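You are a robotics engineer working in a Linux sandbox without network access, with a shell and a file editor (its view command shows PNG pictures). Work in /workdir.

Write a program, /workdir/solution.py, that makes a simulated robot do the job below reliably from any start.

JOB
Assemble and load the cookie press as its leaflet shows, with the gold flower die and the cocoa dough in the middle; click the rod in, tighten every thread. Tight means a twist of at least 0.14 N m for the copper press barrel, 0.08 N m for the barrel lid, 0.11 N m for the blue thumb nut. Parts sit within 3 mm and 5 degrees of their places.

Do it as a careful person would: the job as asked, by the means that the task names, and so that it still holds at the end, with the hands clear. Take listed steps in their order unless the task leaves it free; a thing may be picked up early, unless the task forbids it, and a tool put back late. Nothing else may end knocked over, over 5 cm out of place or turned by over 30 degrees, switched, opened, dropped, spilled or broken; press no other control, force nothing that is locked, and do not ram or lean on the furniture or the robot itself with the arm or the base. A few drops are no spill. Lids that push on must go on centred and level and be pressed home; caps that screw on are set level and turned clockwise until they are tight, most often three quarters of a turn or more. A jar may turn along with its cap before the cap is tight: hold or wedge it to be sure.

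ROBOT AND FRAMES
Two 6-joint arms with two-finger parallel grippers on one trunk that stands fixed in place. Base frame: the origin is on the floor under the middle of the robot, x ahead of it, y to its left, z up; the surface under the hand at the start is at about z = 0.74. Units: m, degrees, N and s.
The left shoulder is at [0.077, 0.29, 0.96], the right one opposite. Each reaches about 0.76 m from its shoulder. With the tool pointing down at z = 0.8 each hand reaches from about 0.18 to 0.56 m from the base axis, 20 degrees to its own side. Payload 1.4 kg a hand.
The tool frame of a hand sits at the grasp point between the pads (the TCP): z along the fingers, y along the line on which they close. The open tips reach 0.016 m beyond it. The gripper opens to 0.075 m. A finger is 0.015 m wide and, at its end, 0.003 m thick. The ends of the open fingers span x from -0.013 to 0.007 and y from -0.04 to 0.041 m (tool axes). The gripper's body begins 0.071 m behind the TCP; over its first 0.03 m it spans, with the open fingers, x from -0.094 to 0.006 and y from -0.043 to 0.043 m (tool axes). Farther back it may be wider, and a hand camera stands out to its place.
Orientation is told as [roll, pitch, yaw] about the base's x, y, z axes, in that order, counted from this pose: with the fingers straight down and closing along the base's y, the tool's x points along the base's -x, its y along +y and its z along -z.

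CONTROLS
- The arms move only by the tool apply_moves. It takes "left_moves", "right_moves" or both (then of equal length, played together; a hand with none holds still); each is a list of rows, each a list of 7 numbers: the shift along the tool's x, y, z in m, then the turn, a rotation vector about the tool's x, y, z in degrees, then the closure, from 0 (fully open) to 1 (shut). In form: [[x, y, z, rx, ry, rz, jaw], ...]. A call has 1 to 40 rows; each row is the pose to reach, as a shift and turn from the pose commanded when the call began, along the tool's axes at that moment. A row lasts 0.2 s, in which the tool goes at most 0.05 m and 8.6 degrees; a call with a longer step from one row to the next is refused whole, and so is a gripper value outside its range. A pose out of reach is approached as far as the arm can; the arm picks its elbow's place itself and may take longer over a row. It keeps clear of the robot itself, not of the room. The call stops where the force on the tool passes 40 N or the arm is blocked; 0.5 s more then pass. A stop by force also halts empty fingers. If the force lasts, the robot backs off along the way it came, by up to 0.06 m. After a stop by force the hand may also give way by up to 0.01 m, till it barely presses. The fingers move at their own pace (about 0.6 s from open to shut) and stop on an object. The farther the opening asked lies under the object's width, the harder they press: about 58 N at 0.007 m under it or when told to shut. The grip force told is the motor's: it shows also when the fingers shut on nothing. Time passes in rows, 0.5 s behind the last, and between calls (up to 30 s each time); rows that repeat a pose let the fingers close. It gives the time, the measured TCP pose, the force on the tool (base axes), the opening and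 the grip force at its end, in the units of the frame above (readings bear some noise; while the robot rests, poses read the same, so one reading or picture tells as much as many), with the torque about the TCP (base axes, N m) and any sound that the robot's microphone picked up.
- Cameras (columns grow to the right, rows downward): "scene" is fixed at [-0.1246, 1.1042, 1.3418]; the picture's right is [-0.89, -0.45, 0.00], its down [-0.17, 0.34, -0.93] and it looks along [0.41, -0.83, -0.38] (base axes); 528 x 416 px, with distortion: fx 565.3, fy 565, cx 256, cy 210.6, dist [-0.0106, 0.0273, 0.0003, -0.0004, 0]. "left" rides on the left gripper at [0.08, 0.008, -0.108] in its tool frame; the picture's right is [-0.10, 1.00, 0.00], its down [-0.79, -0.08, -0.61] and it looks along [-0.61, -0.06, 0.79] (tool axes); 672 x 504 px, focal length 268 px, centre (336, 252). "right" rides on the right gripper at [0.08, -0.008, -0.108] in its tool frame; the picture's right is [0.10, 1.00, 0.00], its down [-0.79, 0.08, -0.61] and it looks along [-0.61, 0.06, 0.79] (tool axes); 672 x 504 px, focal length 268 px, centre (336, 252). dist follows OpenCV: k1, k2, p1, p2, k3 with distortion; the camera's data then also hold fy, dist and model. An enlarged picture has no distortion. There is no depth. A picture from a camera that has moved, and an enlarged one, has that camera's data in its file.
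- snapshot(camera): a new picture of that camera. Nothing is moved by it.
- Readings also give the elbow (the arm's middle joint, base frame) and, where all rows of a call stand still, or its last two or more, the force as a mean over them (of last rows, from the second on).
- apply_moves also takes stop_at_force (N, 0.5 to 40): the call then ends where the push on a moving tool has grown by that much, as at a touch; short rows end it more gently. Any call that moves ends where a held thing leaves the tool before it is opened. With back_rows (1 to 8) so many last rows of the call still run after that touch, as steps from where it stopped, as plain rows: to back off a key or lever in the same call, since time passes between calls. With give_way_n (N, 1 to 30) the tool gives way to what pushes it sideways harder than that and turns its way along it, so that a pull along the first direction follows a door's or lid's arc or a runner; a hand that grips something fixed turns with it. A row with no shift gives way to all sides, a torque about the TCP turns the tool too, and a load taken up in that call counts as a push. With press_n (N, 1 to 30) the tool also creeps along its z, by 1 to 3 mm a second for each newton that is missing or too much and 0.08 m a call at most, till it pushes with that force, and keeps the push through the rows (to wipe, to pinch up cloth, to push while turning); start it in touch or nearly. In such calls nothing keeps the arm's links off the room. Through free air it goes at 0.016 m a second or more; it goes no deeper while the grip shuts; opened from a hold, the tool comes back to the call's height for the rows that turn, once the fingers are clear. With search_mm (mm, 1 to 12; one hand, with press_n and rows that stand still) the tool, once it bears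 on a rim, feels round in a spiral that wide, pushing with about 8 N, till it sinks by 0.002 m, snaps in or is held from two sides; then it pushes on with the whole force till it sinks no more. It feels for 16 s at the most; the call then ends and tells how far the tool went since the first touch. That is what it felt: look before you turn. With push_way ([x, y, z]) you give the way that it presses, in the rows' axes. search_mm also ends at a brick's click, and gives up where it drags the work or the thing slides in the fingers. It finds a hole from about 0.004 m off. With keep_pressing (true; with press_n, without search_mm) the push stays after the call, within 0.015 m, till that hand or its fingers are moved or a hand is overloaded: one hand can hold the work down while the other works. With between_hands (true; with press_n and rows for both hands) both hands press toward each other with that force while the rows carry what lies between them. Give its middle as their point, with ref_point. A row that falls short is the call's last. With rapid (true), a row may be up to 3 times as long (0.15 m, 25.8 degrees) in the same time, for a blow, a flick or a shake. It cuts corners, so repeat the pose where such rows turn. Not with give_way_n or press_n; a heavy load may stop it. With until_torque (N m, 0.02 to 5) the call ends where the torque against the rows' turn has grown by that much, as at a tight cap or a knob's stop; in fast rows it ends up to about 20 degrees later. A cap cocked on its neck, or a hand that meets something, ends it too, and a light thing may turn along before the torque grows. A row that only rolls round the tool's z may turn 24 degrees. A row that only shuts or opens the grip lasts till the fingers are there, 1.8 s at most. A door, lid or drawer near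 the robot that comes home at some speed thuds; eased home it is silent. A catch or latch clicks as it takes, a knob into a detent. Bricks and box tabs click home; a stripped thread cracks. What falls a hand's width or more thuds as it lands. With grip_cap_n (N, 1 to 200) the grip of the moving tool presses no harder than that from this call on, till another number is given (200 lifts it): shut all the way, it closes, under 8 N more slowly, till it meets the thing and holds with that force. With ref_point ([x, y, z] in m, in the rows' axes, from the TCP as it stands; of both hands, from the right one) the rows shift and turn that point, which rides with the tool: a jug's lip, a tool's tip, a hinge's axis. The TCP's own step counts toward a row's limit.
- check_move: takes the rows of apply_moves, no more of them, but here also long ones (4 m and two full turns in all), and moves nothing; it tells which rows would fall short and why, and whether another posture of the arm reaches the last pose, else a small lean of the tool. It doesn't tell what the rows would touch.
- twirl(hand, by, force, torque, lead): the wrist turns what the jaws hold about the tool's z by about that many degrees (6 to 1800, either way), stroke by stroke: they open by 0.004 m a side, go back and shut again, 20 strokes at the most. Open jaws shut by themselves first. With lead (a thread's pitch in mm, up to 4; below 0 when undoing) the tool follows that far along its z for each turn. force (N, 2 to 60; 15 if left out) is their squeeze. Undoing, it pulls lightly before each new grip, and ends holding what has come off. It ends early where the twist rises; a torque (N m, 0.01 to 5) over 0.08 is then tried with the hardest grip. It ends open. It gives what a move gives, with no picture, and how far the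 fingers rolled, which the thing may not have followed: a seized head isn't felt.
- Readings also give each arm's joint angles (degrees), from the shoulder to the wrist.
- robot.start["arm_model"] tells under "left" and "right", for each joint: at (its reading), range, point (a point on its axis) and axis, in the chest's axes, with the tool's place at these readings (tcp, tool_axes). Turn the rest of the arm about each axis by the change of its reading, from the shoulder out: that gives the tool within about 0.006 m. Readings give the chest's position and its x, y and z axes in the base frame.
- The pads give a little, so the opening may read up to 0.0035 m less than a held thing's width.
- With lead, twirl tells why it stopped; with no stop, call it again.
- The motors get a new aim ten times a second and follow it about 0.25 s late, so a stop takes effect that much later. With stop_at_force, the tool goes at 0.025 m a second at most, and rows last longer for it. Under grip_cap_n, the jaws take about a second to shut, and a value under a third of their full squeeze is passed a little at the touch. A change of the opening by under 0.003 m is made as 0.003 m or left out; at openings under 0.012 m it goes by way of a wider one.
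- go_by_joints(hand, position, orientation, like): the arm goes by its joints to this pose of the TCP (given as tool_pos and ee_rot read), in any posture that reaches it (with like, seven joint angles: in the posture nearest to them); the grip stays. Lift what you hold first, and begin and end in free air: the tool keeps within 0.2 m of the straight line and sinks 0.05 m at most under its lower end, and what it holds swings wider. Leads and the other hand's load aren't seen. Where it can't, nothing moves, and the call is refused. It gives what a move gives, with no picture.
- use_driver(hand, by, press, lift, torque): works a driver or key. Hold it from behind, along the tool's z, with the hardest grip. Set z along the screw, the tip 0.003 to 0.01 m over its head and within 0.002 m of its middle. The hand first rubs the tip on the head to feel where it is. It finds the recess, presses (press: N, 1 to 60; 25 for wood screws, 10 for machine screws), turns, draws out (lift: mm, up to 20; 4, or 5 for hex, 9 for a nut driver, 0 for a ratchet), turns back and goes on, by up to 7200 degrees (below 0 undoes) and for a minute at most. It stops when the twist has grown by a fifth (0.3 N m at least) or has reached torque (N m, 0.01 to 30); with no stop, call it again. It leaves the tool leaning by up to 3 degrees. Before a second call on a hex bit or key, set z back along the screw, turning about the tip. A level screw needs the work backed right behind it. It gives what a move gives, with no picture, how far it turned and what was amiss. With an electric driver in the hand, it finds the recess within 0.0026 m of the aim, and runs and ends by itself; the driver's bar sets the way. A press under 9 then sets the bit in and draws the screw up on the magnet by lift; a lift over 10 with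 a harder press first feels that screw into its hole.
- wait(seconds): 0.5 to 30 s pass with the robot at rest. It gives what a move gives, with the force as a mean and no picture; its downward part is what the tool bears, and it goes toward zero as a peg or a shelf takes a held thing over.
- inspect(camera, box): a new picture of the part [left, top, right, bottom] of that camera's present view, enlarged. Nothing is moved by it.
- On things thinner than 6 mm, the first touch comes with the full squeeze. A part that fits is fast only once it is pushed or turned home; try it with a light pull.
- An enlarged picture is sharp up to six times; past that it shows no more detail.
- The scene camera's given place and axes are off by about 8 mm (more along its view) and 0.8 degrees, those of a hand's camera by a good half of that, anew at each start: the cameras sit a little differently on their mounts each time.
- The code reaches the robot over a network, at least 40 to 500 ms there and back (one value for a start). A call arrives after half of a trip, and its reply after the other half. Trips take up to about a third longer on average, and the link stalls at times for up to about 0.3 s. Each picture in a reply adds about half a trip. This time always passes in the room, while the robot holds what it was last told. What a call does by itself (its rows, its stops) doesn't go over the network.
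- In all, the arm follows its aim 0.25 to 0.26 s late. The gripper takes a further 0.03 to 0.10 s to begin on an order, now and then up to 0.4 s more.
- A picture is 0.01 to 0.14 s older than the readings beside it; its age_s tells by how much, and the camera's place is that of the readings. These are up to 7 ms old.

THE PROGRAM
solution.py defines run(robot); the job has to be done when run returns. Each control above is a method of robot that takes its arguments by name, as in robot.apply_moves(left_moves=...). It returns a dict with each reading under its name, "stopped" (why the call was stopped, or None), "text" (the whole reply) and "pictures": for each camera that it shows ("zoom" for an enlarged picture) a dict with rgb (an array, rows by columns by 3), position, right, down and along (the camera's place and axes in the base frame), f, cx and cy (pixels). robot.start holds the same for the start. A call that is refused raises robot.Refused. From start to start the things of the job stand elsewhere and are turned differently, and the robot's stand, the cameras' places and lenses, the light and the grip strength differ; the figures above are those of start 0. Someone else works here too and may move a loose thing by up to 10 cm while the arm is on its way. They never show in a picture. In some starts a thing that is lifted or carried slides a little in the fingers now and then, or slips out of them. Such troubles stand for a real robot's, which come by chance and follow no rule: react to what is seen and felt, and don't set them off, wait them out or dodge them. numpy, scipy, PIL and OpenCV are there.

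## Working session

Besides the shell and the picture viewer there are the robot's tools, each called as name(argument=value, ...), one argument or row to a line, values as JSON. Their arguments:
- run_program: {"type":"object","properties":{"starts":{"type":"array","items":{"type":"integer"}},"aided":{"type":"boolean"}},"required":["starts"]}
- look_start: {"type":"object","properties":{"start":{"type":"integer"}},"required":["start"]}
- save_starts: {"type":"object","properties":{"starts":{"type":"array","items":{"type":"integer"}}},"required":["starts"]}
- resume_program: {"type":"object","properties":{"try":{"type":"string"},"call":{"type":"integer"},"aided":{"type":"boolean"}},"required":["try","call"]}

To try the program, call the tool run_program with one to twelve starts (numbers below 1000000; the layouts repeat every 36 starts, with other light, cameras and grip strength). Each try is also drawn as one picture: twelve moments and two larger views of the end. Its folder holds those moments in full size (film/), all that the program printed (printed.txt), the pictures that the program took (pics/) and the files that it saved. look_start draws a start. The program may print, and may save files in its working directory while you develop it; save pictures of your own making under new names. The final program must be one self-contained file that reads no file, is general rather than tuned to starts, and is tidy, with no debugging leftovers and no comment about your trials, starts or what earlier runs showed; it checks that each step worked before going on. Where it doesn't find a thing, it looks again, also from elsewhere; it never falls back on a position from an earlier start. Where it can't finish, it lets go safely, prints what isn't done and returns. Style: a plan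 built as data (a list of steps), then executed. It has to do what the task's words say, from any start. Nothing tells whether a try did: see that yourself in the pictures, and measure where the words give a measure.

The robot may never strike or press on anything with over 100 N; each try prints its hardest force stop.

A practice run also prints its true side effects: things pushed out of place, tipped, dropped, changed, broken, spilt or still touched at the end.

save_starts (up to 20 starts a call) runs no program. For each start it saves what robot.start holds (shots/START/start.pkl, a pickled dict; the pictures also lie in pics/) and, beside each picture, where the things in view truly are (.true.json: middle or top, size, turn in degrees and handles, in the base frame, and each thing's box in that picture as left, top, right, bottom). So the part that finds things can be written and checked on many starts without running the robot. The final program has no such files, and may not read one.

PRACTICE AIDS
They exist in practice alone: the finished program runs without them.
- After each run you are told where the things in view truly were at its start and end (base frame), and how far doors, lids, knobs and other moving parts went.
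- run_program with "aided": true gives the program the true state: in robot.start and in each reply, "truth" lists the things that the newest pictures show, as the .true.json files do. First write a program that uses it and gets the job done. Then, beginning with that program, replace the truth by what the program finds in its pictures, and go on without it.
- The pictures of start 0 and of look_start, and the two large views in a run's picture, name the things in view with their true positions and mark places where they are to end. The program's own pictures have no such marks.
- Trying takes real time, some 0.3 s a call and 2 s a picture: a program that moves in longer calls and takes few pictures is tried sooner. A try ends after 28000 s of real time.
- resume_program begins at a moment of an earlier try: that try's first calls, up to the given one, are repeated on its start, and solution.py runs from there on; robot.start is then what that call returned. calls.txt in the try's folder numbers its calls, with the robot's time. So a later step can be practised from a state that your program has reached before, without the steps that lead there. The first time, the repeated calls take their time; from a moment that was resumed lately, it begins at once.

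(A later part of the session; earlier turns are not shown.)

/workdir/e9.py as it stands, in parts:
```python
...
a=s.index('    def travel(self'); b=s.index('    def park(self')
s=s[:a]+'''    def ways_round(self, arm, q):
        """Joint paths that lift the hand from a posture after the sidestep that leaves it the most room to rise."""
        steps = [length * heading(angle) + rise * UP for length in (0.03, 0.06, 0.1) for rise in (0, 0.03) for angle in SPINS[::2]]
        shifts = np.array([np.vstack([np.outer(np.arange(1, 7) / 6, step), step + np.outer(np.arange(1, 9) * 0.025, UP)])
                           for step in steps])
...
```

```bash
cd /workdir && cat src/hands.py
```

```text
# --- Handling a part --------------------------------------------------------------------------------------------------

# How far a thing may be from where it is expected: along and about three axes.
ON_TABLE = np.array([0.004, 0.004, 0.002, 0.004, 0.004, 0.004])
NEARBY = np.array([0.0015, 0.0015, 0.0015, 0.004, 0.004, 0.004])
UNDER_HAND = np.array([0.0015, 0.0015, 0.0006, 0.001, 0.001, 0.001])
PERCHED = np.array([0.002, 0.002, 0.003, 0.03, 0.03, 0.004])
LEANING = np.array([0.0015, 0.0015, 0.001, 0.015, 0.015, 0.3])
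ASKEW = np.array([0.004, 0.004, 0.005, 0.15, 0.15, 0.05])
IN_HAND = np.array([0.002, 0.0006, 0.002, 0.012, 0.03, 0.01])
SLIPPED = np.array([0.008, 0.002, 0.008, 0.03, 0.15, 0.03])
PAD = np.array([0, 0, 0.012])


def upright(T, position):
    return pose(position, rot(swing(T[:3, 2], UP)) @ T[:3, :3])


def tilt(T):
    return math.degrees(math.acos(min(T[2, 2], 1)))


def fingertips(tools):
    """The height of the fingers' lowest corner at tool poses."""
    return carried(tools, FINGER[:4] / 1000)[..., 2].min(-1)


def overhang(tools):
    """How far the hand has to stay above tool poses, lest the fingers touch the table first."""
    return np.clip(TABLE + 0.002 - fingertips(tools), 0, 0.012)


class Hands:
    """Looking closely, taking, carrying, setting down and turning."""

    def __init__(self, world):
        self.world = world

    def close_up(self, arm, thing, margin):
        corners = thing.corners(self.world.pose_of(thing))
        return arm.picture(corners + margin * unit(corners - corners.mean(0)))

    def spot(self, arm, thing, spread=ON_TABLE, least=0.4):
        """Measure where a thing stands. A lying barrel is also tried end for end, and any loose part as leaning."""
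        guesses, fits = [thing.T], []
        if thing.name == "handle" or tilt(thing.T) > 45:
            spread = np.r_[spread[:5], 12 * spread[5]]
        if thing.name == "barrel" and tilt(thing.T) > 45:
            guesses.append(turned(thing.T, math.pi * UP, thing.middle()))
        for wider in (1, 2.5):
            picture = self.close_up(arm, thing, 2.5 * wider * spread[0])
            widened = spread * [wider, wider, 1, 1, 1, 1]
            fits += [self.world.find(picture, thing, widened, guess=guess) for guess in guesses]
            fit = best_of(fits)
            if fit and fit.support > 0.6:
                break
        else:
            fit = thing not in self.world.pressed and self.leaning(picture, thing) or fit
        if fit is None or fit.support < least:
            raise Lost(thing, "where it was")
        if thing.name == "foot":
            # From afar a picture tells the distance less well than the table's height does.
            sight = fit.T[:3, 3] - picture.T[:3, 3]
            fit.T[:3, 3] += (TABLE - fit.T[2, 3]) * sight / sight[2] / (1 + 0.12 / (sight @ sight))
        self.world.move(thing, fit.T)

    def leaning(self, picture, thing):
        """Fit a part that has come to lean on something. Gives only a good fit."""
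        guesses = [turned(thing.T, 0.4 * heading(angle), thing.middle()) for angle in range(0, 360, 45)]
        guesses = [shifted(T, (thing.corners()[:, 2].min() - thing.corners(T)[:, 2].min()) * UP) for T in guesses]
        fit = best_of(self.world.find(picture, thing, ASKEW, guess=T, count=2) for T in guesses)
        return fit if fit and fit.support > 0.72 else None

    def holds(self, arm):
        return arm.spans(PARTS[arm.held.name].width, 0.006)

    def feel(self, arm, margin=0.008):
        """Measure how the held part lies in the fingers; gives the picture.

        Only the picture tells whether a brittle part is still there."""
        thing, brittle = arm.held, PARTS[arm.held.name].force is None
        if not self.holds(arm):
            raise Lost(thing, "in the fingers")
        picture = self.close_up(arm, thing, margin)
        fit = self.world.find(picture, thing, IN_HAND, arm.tool[:3, :3])
        if fit is None or fit.support < (0.65 if brittle else 0.5):
            fit = best_of([fit, self.world.find(picture, thing, SLIPPED, arm.tool[:3, :3], count=8)])
        near = fit and np.linalg.norm(thing.middle(fit.T) - thing.middle()) < 0.016
        if fit and fit.support > (0.25 if near else 1 if brittle else 0.6):
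            thing.grip = inv(arm.tool) @ fit.T
        elif brittle:
            raise Lost(thing, "in the fingers")
        if thing.name == "rod":
            self.feel_rod(arm, picture)
        return picture

    def feel_rod(self, arm, picture):
        """Note if the held rod has slid along its length.

        Its shaft looks the same then, but is smooth only up to three sharp steps."""
        rod, drops = arm.held, np.arange(-0.008, 0.042, 0.0005)
        T = inv(picture.T) @ self.world.pose_of(rod)
        front = unit(inv(T)[:3, 3] * [1, 1, 0])

        def sharpness(radius, height):
            points = [radius * front + side * np.cross(UP, front) + np.outer(height + end - drops, UP)
                      for end in (-0.0006, 0.0006) for side in (-0.0012, 0, 0.0012)]
            colours = picture.sample(picture.smooth(), picture.project(apply(T, np.array(points)))) + 15
            step = np.linalg.norm(np.log(colours[:3].mean(0) / colours[3:].mean(0)), axis=-1)
            return step / (step + 0.5)

        steps = np.array([2 * sharpness(0.005, 0.0719), sharpness(0.004, 0.082), sharpness(0.0023, 0.094)])
        shaft = np.max([sharpness(0.005, height) for height in np.arange(0.045, 0.07, 0.001)], 0)
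        score = (steps + 2 * ndimage.maximum_filter1d(steps, 5)).sum(0) / 3 - 2 * shaft
        if score.max() > 1.2 and abs(drops[score.argmax()]) > 0.002:
            rod.grip = rod.grip @ pose(-drops[score.argmax()] * UP)
            fit = self.world.find(picture, rod, IN_HAND * 0.5, arm.tool[:3, :3], count=1)
            rod.grip = inv(arm.tool) @ fit.T if fit else rod.grip

    def upside_down(self, arm):
        """Whether the floor of the held die is uppermost, to judge by the height at which its holes show."""
        picture = self.feel(arm)
        T, spread = inv(picture.T) @ self.world.pose_of(arm.held), [0.0003] * 3 + [0.002, 0.002, 0.2]
        low, high = [best_of(locate(picture, [(HOLES, at)], T @ turn, T, spread, count=1) for turn in TURNS[:4])
                     for at in (np.eye(4), pose(0.0049 * UP))]
        return bool(high) and high.merit > max(0.45, low.merit if low else 0)

    def find_press(self, picture, T, spread):
        """Fit the press with its foot near T. Through a held barrel, the die's holes show best."""
        world, press = self.world, self.world.press()
        fits = [world.find(picture, press, spread, guess=T, count=2)]
        if picture.arm.held.name == "barrel":
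            press.body = [(HOLES, pose(PARTS["die"].rest * UP))]
            fits += [world.find(picture, press, [*spread[:5], 0.2], guess=T @ turn, count=1) for turn in TURNS[:4]]
        return best_of(fit for fit in fits if fit and fit.seen > 0.03)

    def sight(self, arm):
        """Measure the held part and the press under it in one picture. Gives how far off the press was thought.

        Under the nut there shows little but the handle, whose play makes it no guide."""
        foot = self.world.pressed[0]
        fit = self.find_press(self.feel(arm, 0.018), foot.T, UNDER_HAND)
        if fit and fit.support < 0.25 and fit.seen > 0.1:
            raise Lost(foot, "under the hand")
        if fit is None or fit.support < 0.55 or arm.held.name == "nut":
            return np.zeros(3)
        level = (arm.held.T - foot.T)[2, 3] * UP
        shift = apply(fit.T, level) - apply(foot.T, level)
        self.world.move(foot, shifted(foot.T, shift))
        return shift

    def approach(self, arm, goal, rise, opening=None):
        """Go to a pose that much above the goal, with the other hand out of the way."""
        if not self.world.other(arm).anchored:
            self.world.park(self.world.other(arm))
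        if opening:
            arm.open_on_the_way(opening)
        self.world.travel(arm, shifted(goal, rise * UP))

    def rise(self, arm, height):
        """Go straight up, or as steeply as the arm's reach allows."""
        inward = unit((arm.base - arm.tool[:3, 3]) * [1, 1, 0])
        slopes = (1, 0), (0.8, 0), (1, 0.15), (1, 0.3), (1, -0.3), (1, 0.6), (1, 1), (0.5, 0)
        goals = np.array([shifted(arm.tool, height * (up * UP + back * inward)) for up, back in slopes])
        arm.slide(goals[np.argmax(np.minimum(arm.chain.solve(goals)[1], 0.015))], speed=0.012)

    def shut(self, arm, thing, force):
        """Close the fingers on a part; gives its pose in the hand."""
        part = PARTS[thing.name]
        if force:
            arm.set_jaw(0, force)
        else:
            arm.pinch(part.width)
        if not (arm.spans(part.width, 0.004) or arm.rest().spans(part.width, 0.004)):
            arm.set_jaw(opening_for(thing))
            raise Lost(thing, "between the fingers")
        grip = inv(arm.tool) @ thing.T
        return shifted(grip, [0, -apply(grip, apply(inv(grip), PAD) * UP)[1], 0])

    def take(self, thing, move):
        """Take a part and lift it clear."""
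        arm, part = move.arm, PARTS[thing.name]
        self.approach(arm, move.start @ move.grasp, part.rise, opening_for(thing))
        planned = inv(thing.T) @ move.start
        for spread in (ON_TABLE, NEARBY):
            before, place = thing.T, thing.middle()
            try:
                self.spot(arm, thing, np.maximum(spread, PERCHED) if self.world.on_press(thing.middle()) else spread)
            except Lost:
                if spread is ON_TABLE:
                    raise
            if gap(before, thing.T)[1] > 25 or abs(tilt(before) - tilt(thing.T)) > 10:
                raise Trouble(f"the {thing.name} lies another way than was thought")
            if np.linalg.norm(thing.middle() - place) > 0.01:
                raise Trouble(f"the {thing.name} lies elsewhere than was thought")
            arm.slide(thing.T @ planned @ move.grasp, within=0.0009, point=PAD)
        thing.T = thing.T @ planned
        arm.relax()
        arm.slide(thing.T @ move.grasp, within=0.0022, point=PAD, rise=0.8)
        thing.grip, arm.held = self.shut(arm, thing, part.force), thing
        self.rise(arm, part.rise)
        height = self.world.pose_of(thing)[2, 3]
        self.feel(arm)
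        sunk = height - self.world.pose_of(thing)[2, 3]
        if sunk > 0.008:
            self.rise(arm, sunk)

    def bring(self, arm, T, within=None):
        """Take the held part straight to a pose."""
        arm.slide(T @ inv(arm.held.grip), within, arm.held.grip[:3, 3])

    def lower(self, arm, start, end, step):
        """Take the held part down in steps until it bears on something. Joints that hardly have to move stay still."""
        thing, forces = arm.held, [arm.force[2]]
        offset = arm.q - arm.line(start @ inv(thing.grip))[-1]
        for share in np.linspace(0, 1, int((start[2, 3] - end[2, 3]) / step + 0.5) + 1)[1:]:
            goal = between(start, end, share)
            q = arm.line(goal @ inv(thing.grip))[-1] + offset
            arm.follow([np.where(np.abs(q - arm.q) > SLACK, q, arm.q)], 0.003, learn=False)
            arm.expect_free()
            height = self.world.pose_of(thing)[2, 3]
            lag, felt = height - goal[2, 3], arm.force[2] - np.median(forces)
            if lag > 0.007 or height < start[2, 3] - 0.002 and (lag > 0.004 or lag + felt / 1000 > 0.0045):
                break
            forces.append(arm.force[2])
        arm.relax()

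    def let_go(self, arm, opening):
        thing = arm.held
        self.world.pose_of(thing)
        arm.set_jaw(opening)
        arm.held = thing.grip = None

    def set_down(self, arm, T):
        """Put the held part on the table."""
        thing, part = arm.held, PARTS[arm.held.name]
        self.approach(arm, T @ inv(thing.grip), part.rise)
        if part.force:
            self.feel(arm)
        above = shifted(T, (0.006 + overhang(T @ inv(thing.grip))) * UP)
        self.bring(arm, above, 0.002)
        self.lower(arm, above, shifted(above, -0.015 * UP), 0.003)
        self.let_go(arm, part.opening)
        thing.T = pose([*thing.T[:2, 3], T[2, 3]], T[:3, :3])
        self.rise(arm, part.rise)
        self.spot(arm, thing)

    def take_over(self, taker, grasp):
        """Take a part out of the other hand, coming along the fingers."""
        giver = self.world.other(taker)
        thing, part, away = giver.held, PARTS[giver.held.name], pose([0, 0, -HOLD_WAY])
        taker.open_on_the_way(part.opening)
        self.world.travel(taker, self.world.pose_of(thing) @ grasp @ away)
        try:
            for back, spread in ((0.025, 0.006), (0.008, 0.002), (0, 0.001)):
                fit = self.world.find(self.close_up(taker, thing, 0.02), thing, [spread] * 3 + [6 * spread] * 3)
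                if fit is None or fit.support < 0.45:
                    raise Trouble(f"the {thing.name} does not show in the other hand")
                thing.grip = inv(giver.tool) @ fit.T
                taker.slide(fit.T @ grasp @ pose([0, 0, -back]), within=0.0009 + back / 10, point=PAD, rise=1)
            self.world.pose_of(thing)
            thing.grip = self.shut(taker, thing, part.force)
            giver.held, taker.held = None, thing
            giver.set_jaw(part.opening)
        finally:
            empty = giver if taker.held else taker
            empty.slide(empty.tool @ away)

    def turn_to(self, arm, thing, yaw):
        """Swing the open hand round a part on the press to a yaw and shut it. Gives the part's pose in the hand."""
        grasp, point = THREADS[thing.name].grasp, thing.T[:3, 3]
        outward = azimuth(point - arm.base)
        now = outward + wrap(rpy(arm.tool[:3, :3])[2] - outward, 360)
        if abs(now - yaw) > 5:
            path = spun(pose(point), np.linspace(now, yaw, int(abs(now - yaw) / 3) + 2)[1:]) @ grasp
            arm.follow(arm.chain.solve(path)[0], 0.06, steady=True, rapid=True)
            arm.expect_free()
        self.spot(arm, thing, NEARBY, 0.3)
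        thing.T = spun(pose(thing.T[:3, 3]), [yaw])[0]
        arm.slide(thing.T @ grasp, within=0.0012, point=PAD)
        return self.shut(arm, thing, THREADS[thing.name].force)

    def twist(self, arm, thing, grip, angles, push, limit):
        """Turn a part clockwise to each of the angles, pushing the harder the more it resists.

        Gives the twist if that passed the limit or the press began to shift, else None."""
        start, pitch = thing.T, THREADS[thing.name].pitch

        def path(a, b):
            angles = np.linspace(a, b, int(abs(b - a) / 3) + 2)[1:]
            parts = [shifted(T, -pitch * angle / 360 * UP) for T, angle in zip(spun(start, -angles), angles)]
            return arm.chain.solve(np.array(parts) @ inv(grip))[0]

        gone, twist, ended = 0.0, 0.0, False
        if push:
            arm.follow(path(0, 0), 0.02, steady=True, push=push)
        for angle in angles:
            push = min(push * (1.15 if twist > 0.6 * limit else 1), 26)
            arm.follow(path(gone, angle), 0.03 if push else 0.05, steady=True, push=push, rapid=not push)
            arm.expect_free()
            gone, twist, now = angle, arm.torque[2], arm.tool @ grip
            if twist > limit:
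                twist = (twist + arm.rest().torque[2]) / 2
            ended = twist > limit or np.linalg.norm((now - start)[:2, 3]) > 0.005 or tilt(now) > 3
            if ended:
                break
        gone -= wrap(math.degrees(angle_about(UP, start[:3, 0], now[:3, 0])) + gone, 360)
        if push or ended:
            arm.follow(path(gone, gone), 0.02, steady=True, push=push / 2)
        thing.T, thing.screwed = shifted(start, -pitch * gone / 360 * UP), thing.screwed + gone
        return twist if ended else None
```

```bash
cd /workdir && ls runs/116_start148 runs/116_start148/film; cat runs/116_start148/printed.txt; tail -40 runs/116_start148/calls.txt | cut -c1-220; ls runs/116_start148/pics | tail -20
```

```text
runs/116_start148:
calls.txt
film
film.png
pics
printed.txt
solution.py

runs/116_start148/film:
00_0s.png
01_25s.png
02_46s.png
03_74s.png
04_93s.png
05_149s.png
06_178s.png
07_214s.png
08_253s.png
09_297s.png
10_348s.png
11_401s.png
Stopped: something has broken. Not done: insert cocoa, insert honey, insert piston, insert rod, click rod, insert lid, screw lid, inspect rod, insert handle, insert nut, screw nut, leave press
240 353.6 s inspect
241 359.1 s apply_moves
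242 359.2 s inspect
243 361.3 s apply_moves
244 362.1 s apply_moves
245 362.9 s apply_moves
246 363.0 s inspect
247 364.0 s apply_moves
248 364.9 s apply_moves
249 365.7 s apply_moves
250 367.1 s apply_moves
251 368.1 s apply_moves
252 369.1 s apply_moves
253 370.2 s wait
254 371.8 s apply_moves
255 371.9 s inspect
256 377.6 s apply_moves
257 377.7 s inspect
258 377.9 s inspect
259 380.3 s apply_moves
260 381.3 s apply_moves
261 381.4 s inspect
262 382.4 s apply_moves
263 383.2 s apply_moves
264 384.0 s apply_moves
265 384.1 s inspect
266 385.4 s apply_moves
267 386.6 s apply_moves
268 387.9 s apply_moves
269 389.1 s apply_moves
270 390.3 s apply_moves
271 391.5 s apply_moves
272 392.3 s apply_moves
273 392.4 s inspect
274 393.7 s apply_moves
275 394.7 s apply_moves
276 397.5 s apply_moves
277 397.6 s inspect
278 397.8 s inspect
279 400.8 s apply_moves
272_zoom.json
272_zoom.png
276_zoom.json
276_zoom.png
286_zoom.json
286_zoom.png
288_zoom.json
288_zoom.png
289_zoom.json
289_zoom.png
292_zoom.json
292_zoom.png
296_zoom.json
296_zoom.png
305_zoom.json
305_zoom.png
309_zoom.json
309_zoom.png
310_zoom.json
310_zoom.png
```

```bash
cd /workdir && python3 - <<'E'
import glob, cv2, numpy as np
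fs=sorted(glob.glob('runs/116_start148/pics/*.png'))[-20:]
ims=[]
for f in fs:
    im=cv2.resize(cv2.imread(f),(336,252))
    cv2.putText(im,f.split('/')[-1],(5,20),0,0.6,(0,0,255),2)
    ims.append(im)
cv2.imwrite('v/a.png',np.vstack([np.hstack(ims[i:i+5]) for i in range(0,20,5)]))
E
cat src/parts.py
```

```text
# --- How each part is handled -----------------------------------------------------------------------------------------

SPINS = np.arange(0, 360, 15)
TURNS = spun(np.eye(4), SPINS)
LEANS = -10, 0, 10, 20, 27, 34, 40, 45, 50


def top_grasps(tip, leans):
    """Tool poses in an upright part's frame, with the lowest corner of the fingers at the height tip."""
    grasps = []
    for lean in leans:
        axes = hand_axes(0, -lean)
        pad = np.array([0.001 + 0.003 * math.sin(math.radians(lean)), 0, 0.012])
        grasps.append(pose([*-(axes @ pad)[:2], tip - (FINGER[:4] @ axes[2]).min() / 1000], axes))
    return np.array(grasps)


def wall_grasps(leans, ahead):
    """Tool poses across the barrel's wall, as high as collar and palm allow, with its axis ahead of the TCP."""
    pad = spatial.ConvexHull(FINGER[:, [0, 2]] / 1000).equations
    collar = np.array([(x, 0, 0.099) for x in np.linspace(-0.011, 0.011, 5)])
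    grasps = []
    for lean in leans:
        for flip in (0, math.pi):
            axes = hand_axes(0, -lean) @ rot(flip * UP)
            for height in (0.072, 0.064, 0.056, 0.048):
                grasp = pose(height * UP - ahead * axes[:, 2], axes)
                beside = (apply(inv(grasp), collar)[:, [0, 2]] @ pad[:, :2].T + pad[:, 2]).max(1).min()
                if beside > 0.004 and apply(inv(grasp), BARREL.corners)[:, 2].min() > -0.06:
                    grasps.append(grasp)
                    break
    return np.array(grasps)


class Part:
    """How a part is handled. Lengths are given in mm, and heights are those of its bottom in the press.

    width, tip, force: where and how hard the fingers hold it (no force: it is brittle).
    lean: how far the hand may lean at the press.
    view: from how far ahead, aside and above the hand looks at the press.
    entry, release, rest: where the part is lined up, between which heights it is let go, and where it comes to lie.
    rise: how far it is lifted to be clear of its place."""

    def __init__(self, shapes, width, tip, force, lean=0, view=(0, 0, 0), entry=0, release=(0, 0), rest=0, rise=30,
                 grasps=None):
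        self.shapes, self.force = shapes, force
        self.width, self.tip, self.entry, self.rest, self.rise = np.array([width, tip, entry, rest, rise]) / 1000
        self.view, self.release = np.array(view) / 1000, np.array(release) / 1000
        self.opening = min(self.width + 0.016, 0.075)
        self.grasps = top_grasps(self.tip, LEANS) if grasps is None else grasps
        self.fit = np.degrees(np.arccos(-self.grasps[:, 2, 2])) < lean + 0.5
        self.turns, self.dislike = np.array([TURNS] * len(self.grasps)), np.zeros((len(self.grasps), 1))


class Dough(Part):
    """A brittle part. Off its side it is taken with the hand leaning far over; if need be, by its other end."""

    def __init__(self):
        super().__init__([DOUGH], 39, 16, None, 34, (0, 50, 0), 141, (124, 131),
                         grasps=top_grasps(0.016, (-44, -39) + LEANS + (54,)))
        over = pose(0.0294 * UP, rot([math.pi, 0, 0]))
        self.turns = np.concatenate([self.turns, over @ self.turns], 1)
        self.dislike = np.repeat([0, 20], len(TURNS))


class Tube(Part):
    """A part that is taken across its wall; with the ends of the fingers only where the hand cannot get nearer."""

    def __init__(self, *arguments):
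        full, shallow = wall_grasps(range(30, 141, 10), 0.001), wall_grasps((70, 90, 110), 0.009)
        super().__init__(*arguments, np.vstack([full, shallow]))
        self.dislike[len(full):] = 5


class Bar(Part):
    """A part that is not round. It can be taken by an end too, and swings into line as the fingers close on it."""

    def __init__(self, *arguments):
        super().__init__(*arguments)
        pivots = [np.eye(4)] * len(self.grasps) + [pose([-0.028, 0, 0])] * 4
        self.grasps = np.array(pivots) @ np.vstack([self.grasps, self.grasps[-4:]])
        self.fit = np.r_[self.fit, [False] * 4]
        angles = np.arange(-45, 46, 15)
        ends = spun(np.eye(4), (0, 180))
        self.turns = np.array([[end @ turn @ inv(at) for end in ends for turn in spun(at, angles)] for at in pivots])
        self.dislike = np.tile(np.abs(angles), 2) / 10


class Thread:
    """A thread: pitch and seat of its part (mm), turns, and the grasp, grip, push and twist that tighten it."""

    def __init__(self, pitch, seat, turns, tip, lean, force, push, twist):
        self.pitch, self.seat, self.turns = pitch / 1000, seat / 1000, turns
        self.force, self.push, self.twist = force, push, twist
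        self.grasp = top_grasps(tip / 1000, [lean])[0]


PARTS = {
    "foot": Part([FOOT], 57, 19, 30),
    "die": Part([DIE], 47, 2.5, 20, 20, (0, 60, 0), 36.5, (30.5, 35), 17),
    "barrel": Tube([BARREL], 48, 103.5, FULL_GRIP, 62, (0, 75, 12), 36.5, (25, 34.5), 30, 50),
    "honey": Dough(),
    "cocoa": Dough(),
    "piston": Part([PISTON], 18, 15, 25, 20, (0, 50, 0), 141, (120, 130), 108.2),
    "rod": Part([SHAFT, SQUARE, STUD], 10, 45, FULL_GRIP, 50, (0, 15, 30), 138, (123, 128.5), 121, 50),
    "lid": Part([LID], 56.4, 7, 30, 27, (40, 0, 0), 204, (126, 135), 131),
    "handle": Bar([HANDLE], 20, 4, 30, 27, (0, 28, 0), 216.5, (194, 198.5), 191),
    "nut": Part([NUT], 25.4, 5, 25, 27, (28, 0, 0), 216.5, (206, 212), 209.7),
}
THREADS = {
    "barrel": Thread(3, 23.8, 2, 103.5, 0, 40, 12, 0.25),
    "lid": Thread(3, 124.5, 2, 5, -10, 40, 12, 0.2),
    "nut": Thread(1, 203.5, 6, 5, 0, 35, 0, 0.25),
}
LOOSE = "barrel", "piston", "lid", "handle", "nut"
STANDS = {"plate": [PLATE], "rod holder": [ROD_HOLDER], "die holder": [DIE_HOLDER], "other die": [DIE],
          "shelf": [SHELF]}
SHAPES = {**STANDS, **{name: part.shapes for name, part in PARTS.items()}}
# What may overlap what, seen from above, and how high above the table it then stands.
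BEDS = {"honey": {"plate": 0.0037}, "cocoa": {"plate": 0.0037}, "die": {"die holder": 0.02},
        "die holder": {"die": 0, "other die": 0}, "plate": {"honey": 0, "cocoa": 0}, "rod holder": {"rod": 0}}
WHOLE_PRESS = [Turned([(0, 0), (40, 0), (29, 16), (29, 147), (0, 147)], [], []),
               Turned([(0, 0), (12, 0), (12, 215), (0, 215)], [], [])]
```

View /workdir/v/a.png

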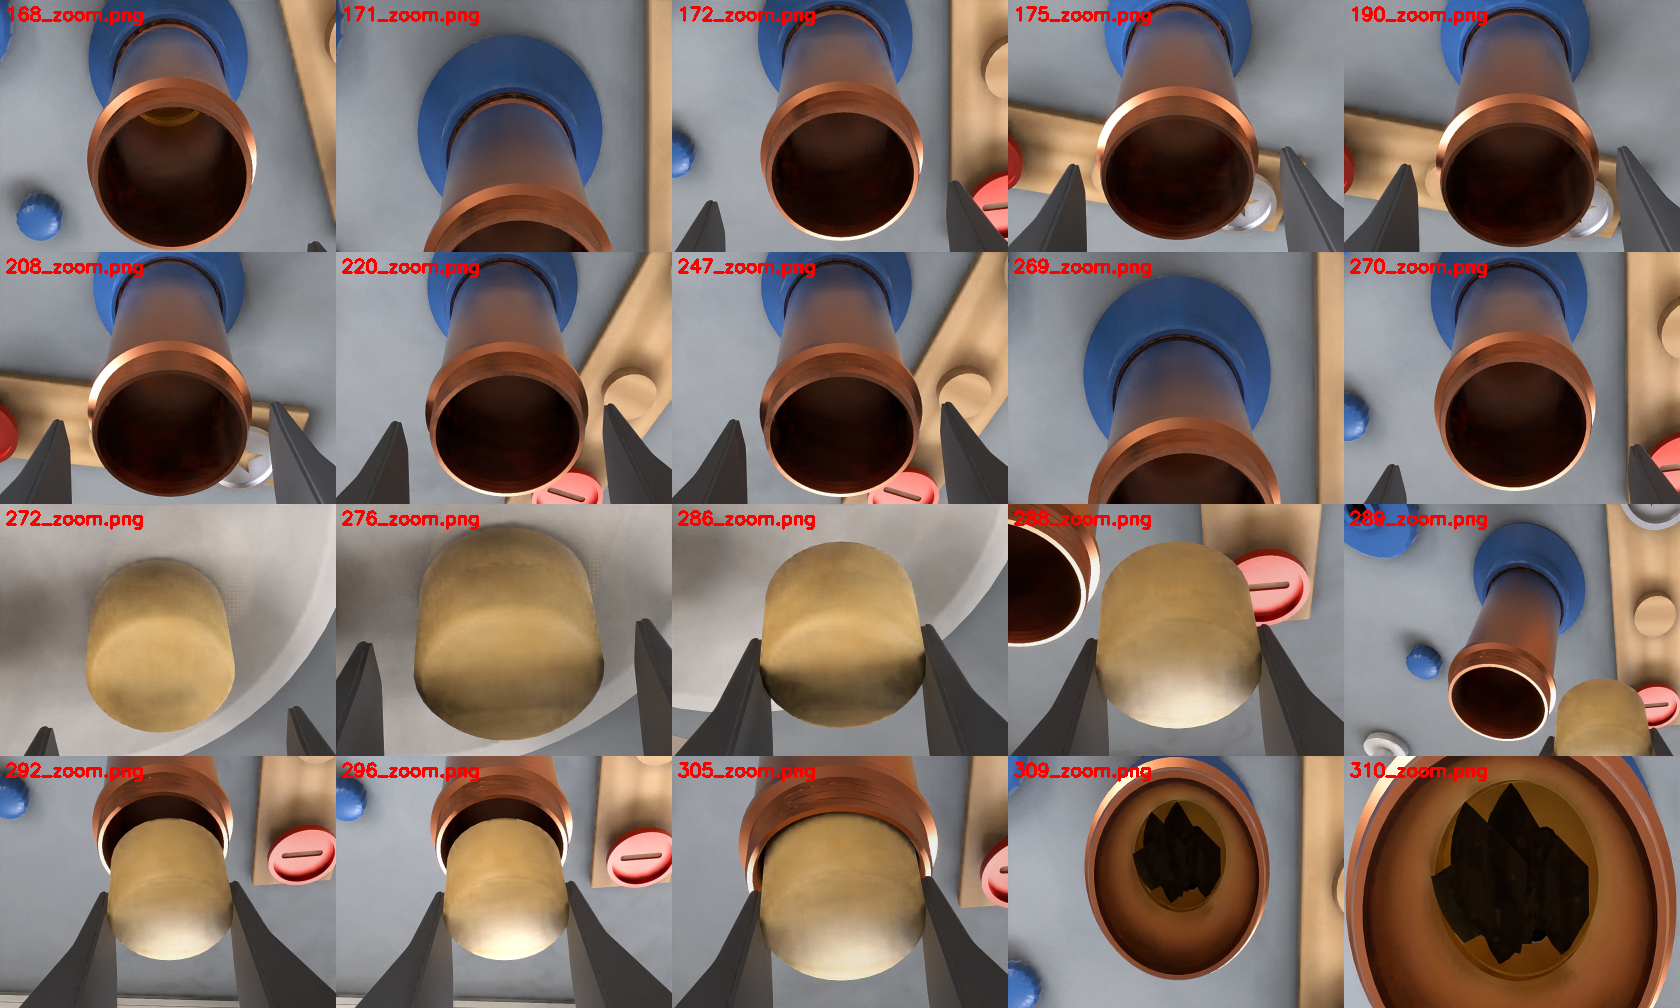

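```bash
cd /workdir && cat t110.py; cat tr.sh; cat lg.py; cat exp/full.py; cat exp/dev.py; cat exp/r9.py; cat exp/r120.py
```

```text
from dv import *
for run in sys.argv[1:]:
    L=loadlog('runs/'+run); out=[]
    for n,name,tag,d in L:
        if name=='note' and tag=='find' and d['name']=='handle' and d['T'] is not None and d['T'][2,3]>0.92 and d['support']>0.5: out.append('%d:%.1f'%(n,azimuth(d['T'][:3,0])%90))
    print(run,' '.join(out[-5:]))
#!/bin/bash
# tr.sh run [from] [to] [f]
awk -v a=${2:-0} -v b=${3:-99999} -v f=${4:-0} '{n=substr($1,2,length($1)-2)+0} n>=a && n<=b && (f || $2!="find") && $3!="state"' runs/$1/trace.txt | sed 's/  */ /g; s/\[ /[/g; s/ \]/]/g' | cut -c1-170
from dv import *
run='runs/'+sys.argv[1]; a,b=int(sys.argv[2]),int(sys.argv[3])
F=Fake(run); st=sorted(glob.glob(run+'/state_*.pkl'))[0]; job=loadstate(st); W=job.world
T0=None
for n,name,tag,d in F.L:
    if name=='note' and tag=='send' and a<=n<=b:
        arm=getattr(W,d['side']); T=arm.chain.forward(d['q1']+arm.offsets); A=arm.chain.forward(d['aims'][-1]+arm.offsets)
        if T0 is None: T0=T
        r=[x for x in F.L if x[0]==n and x[1]!='note'][0][3]
        print(n,len(d['aims']),'t%.1f'%r['t'],'p',((T-T0)[:3,3]*1000).round(1),'rpy',rpy(T[:3,:3]).round(1),'aim',((A-T)[:3,3]*1000).round(0),'%.1f'%wrap(rpy(A[:3,:3])[2]-rpy(T[:3,:3])[2],360),'F',d['force'],'T',d['torque'],'w%.1f'%(r[d['side']+'_width']*1000),' '.join(l for l in r['text'].splitlines() if 'heard' in l))
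def run(robot):
    dev_run(robot)


import pickle, time, base64, zlib, os
np.set_printoptions(precision=2, suppress=True, linewidth=200)
class Logged:
    def __init__(self, robot):
        self._r = robot; self.Refused = robot.Refused; self.start = robot.start
        self._f = open('log.pkl', 'wb'); self.n = 0; self.t = 0; self.truth = robot.start.get('truth')
        self._put('start', {}, robot.start)
    def _put(self, name, kw, r):
        r = dict(r); r['pictures'] = {k: {a: b for a, b in v.items() if a != 'rgb'} for k, v in (r.get('pictures') or {}).items()}
        pickle.dump((self.n, name, kw, r), self._f); self._f.flush()
    def note(self, tag, data):
        pickle.dump((self.n, 'note', tag, data), self._f); self._f.flush()
    def __getattr__(self, name):
        f = getattr(self._r, name)
        def call(**kw):
            t0 = time.time(); r = f(**kw); r['real'] = time.time() - t0; self.n += 1; self.t = r.get('t', self.t); self._put(name, kw, r); [say('  HEARD', l) for l in r['text'].splitlines() if 'heard' in l]; r['stopped'] and say('  STOPPED', r['stopped']); self.truth = r.get('truth', self.truth); return r
        return call
def say(*a):
    with open('trace.txt', 'a') as f: _print('[%d]' % LOG.n, *a, file=f)
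_print = print
def print(*a): say('!!', *a); _print('[%d]' % LOG.n, *a)
NAMES = {'cookie press foot': 'foot', 'flower die': 'die', 'star die': 'other die', 'ribbon die': 'other die', 'honey dough round': 'honey',
         'cocoa dough round': 'cocoa', 'press piston': 'piston', 'press handle': 'handle', 'copper press barrel': 'barrel', 'piston rod': 'rod',
         'barrel lid': 'lid', 'blue thumb nut': 'nut', 'dough plate': 'plate', 'rod holder': 'rod holder', 'die holder': 'die holder'}
def true_things(truth):
    out = []; had = set()
    for t in truth:
        n = NAMES.get(t['name']); key = (t['name'], tuple(t['centre']))
        if not n or key in had: continue
        had.add(key)
        th = Thing(n); c = np.array(t['centre']); R = rot(UP * math.radians(t['yaw']))
        if n == 'barrel':
            R = R @ rot(UP * math.pi) @ rot([0, math.radians(88.5), 0]); th.T = pose([c[0], c[1], 0.7652] - 0.056 * R[:, 2], R)
        else:
            z = {'die': .76, 'other die': .76, 'honey': .7437, 'cocoa': .7437, 'rod': .748}.get(n, .74)
            th.T = pose([c[0], c[1], z], R @ rot(UP * math.pi / 2) if n == 'die holder' else R)
        out.append(th)
    return out
def tell_truth(*names):
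    LOG.snapshot(camera='scene')
    for t in LOG.truth or []:
        if NAMES.get(t['name']) in names: say('   true', NAMES[t['name']], t['centre'], 'yaw', t['yaw'], 'tilt', t.get('tilt'), t.get('foot_top_z'))
def draw(pic, solids, covers=(), img=None, col=(255, 0, 255)):
    img = pic.rgb.copy() if img is None else img
    o, P, t = visible_edges(pic, solids, covers, spacing=6)
    if len(o):
        for x, y in edge_pixels(pic, [T for _, T in solids], o, P, t)[0]: cv2.circle(img, (int(x * 16), int(y * 16)), 14, col, -1, cv2.LINE_AA, 4)
    return img
_find = World.find
def find(self, picture, thing, spread, *a, **kw):
    guess = kw.get('guess'); guess = self.pose_of(thing) if guess is None else guess
    fit = _find(self, picture, thing, spread, *a, **kw)
    if not hasattr(picture, 'n'): picture.n = LOG.n
    LOG.note('find', dict(n=picture.n, name=thing.name, C=picture.T, guess=guess, T=fit and fit.T, support=fit and fit.support, tool=picture.arm.tool, side=picture.arm.side, width=picture.arm.width, spread=spread))
    if fit and picture.zoom > 1.05 and not (kw.get('only') or len(a) > 3):
        picture.drawn = draw(picture, thing.solids(inv(picture.T) @ fit.T), self.covers(picture, thing), getattr(picture, 'drawn', None), (0, 255, 0) if thing.grip is not None else (255, 0, 255))
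        cv2.imwrite('fit_%03d.jpg' % picture.n, picture.drawn[..., ::-1])
        if VERBOSE: say('  find', thing.name, 'sup %.2f seen %.0f' % (fit.support, fit.seen * 1000), 'shift', (thing.middle(fit.T) - thing.middle(guess)) * 1000, 'turn', np.degrees(rotvec(fit.T[:3, :3] @ guess[:3, :3].T)))
    return fit
World.find = find
VERBOSE = True
class Saver(pickle.Pickler):
    def persistent_id(self, o):
        if isinstance(o, Logged): return ('robot',)
        if isinstance(o, (Turned, Block, Part)) :
            for k, v in globals().items():
                if v is o: return ('global', k)
            for k, v in PARTS.items():
                if v is o: return ('part', k)
        if isinstance(o, Picture): return ('none',)
        if isinstance(o, type) and globals().get(o.__name__) is o and o.__module__ == World.__module__: return ('global', o.__name__)
class Loader(pickle.Unpickler):
    def persistent_load(self, p):
        return LOG if p[0] == 'robot' else None if p[0] == 'none' else PARTS[p[1]] if p[0] == 'part' else globals()[p[1]]
def save_state(job, tag):
    with open('state_%s.pkl' % tag, 'wb') as f: Saver(f, 2).dump((LOG.n, job))
    say('== state', tag, 't %.0f real %.0f s' % (LOG.t, time.time() - T0))
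def load_state():
    import io
    n, job = Loader(io.BytesIO(zlib.decompress(base64.b64decode(STATE)))).load(); LOG.n = n
    job.__dict__.setdefault('lost', None); job.world.__dict__.setdefault('shunned', [])
    return job
def begin(robot):
    global LOG, T0
    LOG = Logged(robot); T0 = time.time()
    return LOG
_send = Arm.send
def send(self, aims, **options):
    before = self.reading, self.aim, self.adrift
    _send(self, aims, **options)
    LOG.note('send', dict(side=self.side, q0=before[0], aim0=before[1], adrift=before[2], aims=aims, q1=self.reading, options=options, force=self.force, torque=self.torque, held=self.held and self.held.name))
Arm.send = send

def traced(cls, name, show):
    f = getattr(cls, name)
    def g(self, *a, **kw):
        r = f(self, *a, **kw)
        say(' ', name, *show(self, r, *a, **kw)); return r
    setattr(cls, name, g)
traced(Hands, 'take', lambda s, r, thing, move: (thing.name, move.arm.side, 'cost %.1f lean %.0f' % (move.cost, tilt(move.start @ move.grasp @ pose(axes=FINGERS_DOWN))), 'w %.1f f %.1f' % (move.arm.width * 1000, move.arm.squeeze),
       'grip err', (inv(thing.grip) @ inv(move.grasp))[:3, 3] * 1000, np.degrees(rotvec((inv(thing.grip) @ inv(move.grasp))[:3, :3]))))
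traced(Hands, 'lower', lambda s, r, arm, start, end, step: ('from %.1f to %.1f reached %.1f' % tuple((z - TABLE) * 1000 for z in (start[2, 3], end[2, 3], s.world.pose_of(arm.held)[2, 3])), 'off', (arm.held.T - end)[:2, 3] * 1000, 'tilt %.1f' % tilt(arm.held.T), 'F', arm.force))
traced(Hands, 'twist', lambda s, r, arm, thing, grip, angles, push, limit: (thing.name, 'asked %.0f screwed %.0f' % (angles[-1], thing.screwed), 'result', r, 'tq', arm.torque, 'F', arm.force, 'w %.1f' % (arm.width * 1000)))
traced(Hands, 'sight', lambda s, r, arm: (arm.held.name, 'shift', r * 1000, 'at', (s.world.pose_of(arm.held) - s.world.pressed[0].T)[:3, 3] * 1000))
traced(Hands, 'feel_rod', lambda s, r, arm, picture: ('pad at %.1f' % (apply(inv(arm.held.grip), PAD)[2] * 1000),))
traced(Job, 'prod', lambda s, r, die: (r,))
traced(Job, 'caught', lambda s, r, arm: (r,))
traced(Job, 'in_place', lambda s, r, thing, arm=None: (thing.name, r, (inv(s.foot.T) @ thing.T)[:3, 3] * 1000, 'tilt %.1f' % tilt(inv(s.foot.T) @ thing.T)))
traced(Planner, 'choose_site', lambda s, r: (r[0].side, s.site, [t.name for t in r[1]]))
traced(Job, 'read_square', lambda s, r, arm, rod: ('yaw %.1f' % (azimuth(rod.T[:3, 0]) % 90),))
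traced(Job, 'level', lambda s, r, arm, thing: (thing.name, '%.1f' % (r * 1000), 'tilt %.1f' % tilt(thing.T)))
traced(Arm, 'flick', lambda s, r, bottom: ('bottom %.1f' % ((apply(bottom, PALM_POINT)[2] - TABLE - 0.215) * 1000),))
def dev_run(robot, first=0, last=len(PLAN)):
    import traceback
    robot = begin(robot)
    job = load_state() if STATE else Job(robot)
    for count, (action, name) in list(enumerate(PLAN))[first:last]:
        try:
            say('== step', count, action, name)
            job.do(action, name)
            save_state(job, '%02d' % (count + 1))
        except (Trouble, robot.Refused):
            say(traceback.format_exc())
            job.give_up()
            print('Not done from', action, name)
            return job
        except Exception:
            print(traceback.format_exc()[-900:])
            return job
    print('done t %.0f real %.0f' % (LOG.t, time.time() - T0))
    return job
def run(robot):
    dev_run(robot, first=10, last=12)
def run(robot):
    robot = begin(robot)
    job = load_state()
    for arm in job.world.arms: arm.note(robot.wait(seconds=0.5)); arm.lose_aim()
    job.world.left.jaw = 1 - job.world.left.width / 0.0751
    job.part = job.world.named('cocoa')
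    job.part.T = pose([0.40, 0.12, 0.74])
    job.recover(Lost(job.part, 'there'))
    say('found', job.part.middle(), tilt(job.part.T), azimuth(job.part.T[:3, 2]))
    job.do('insert', 'cocoa')
    tell_truth('cocoa')
```

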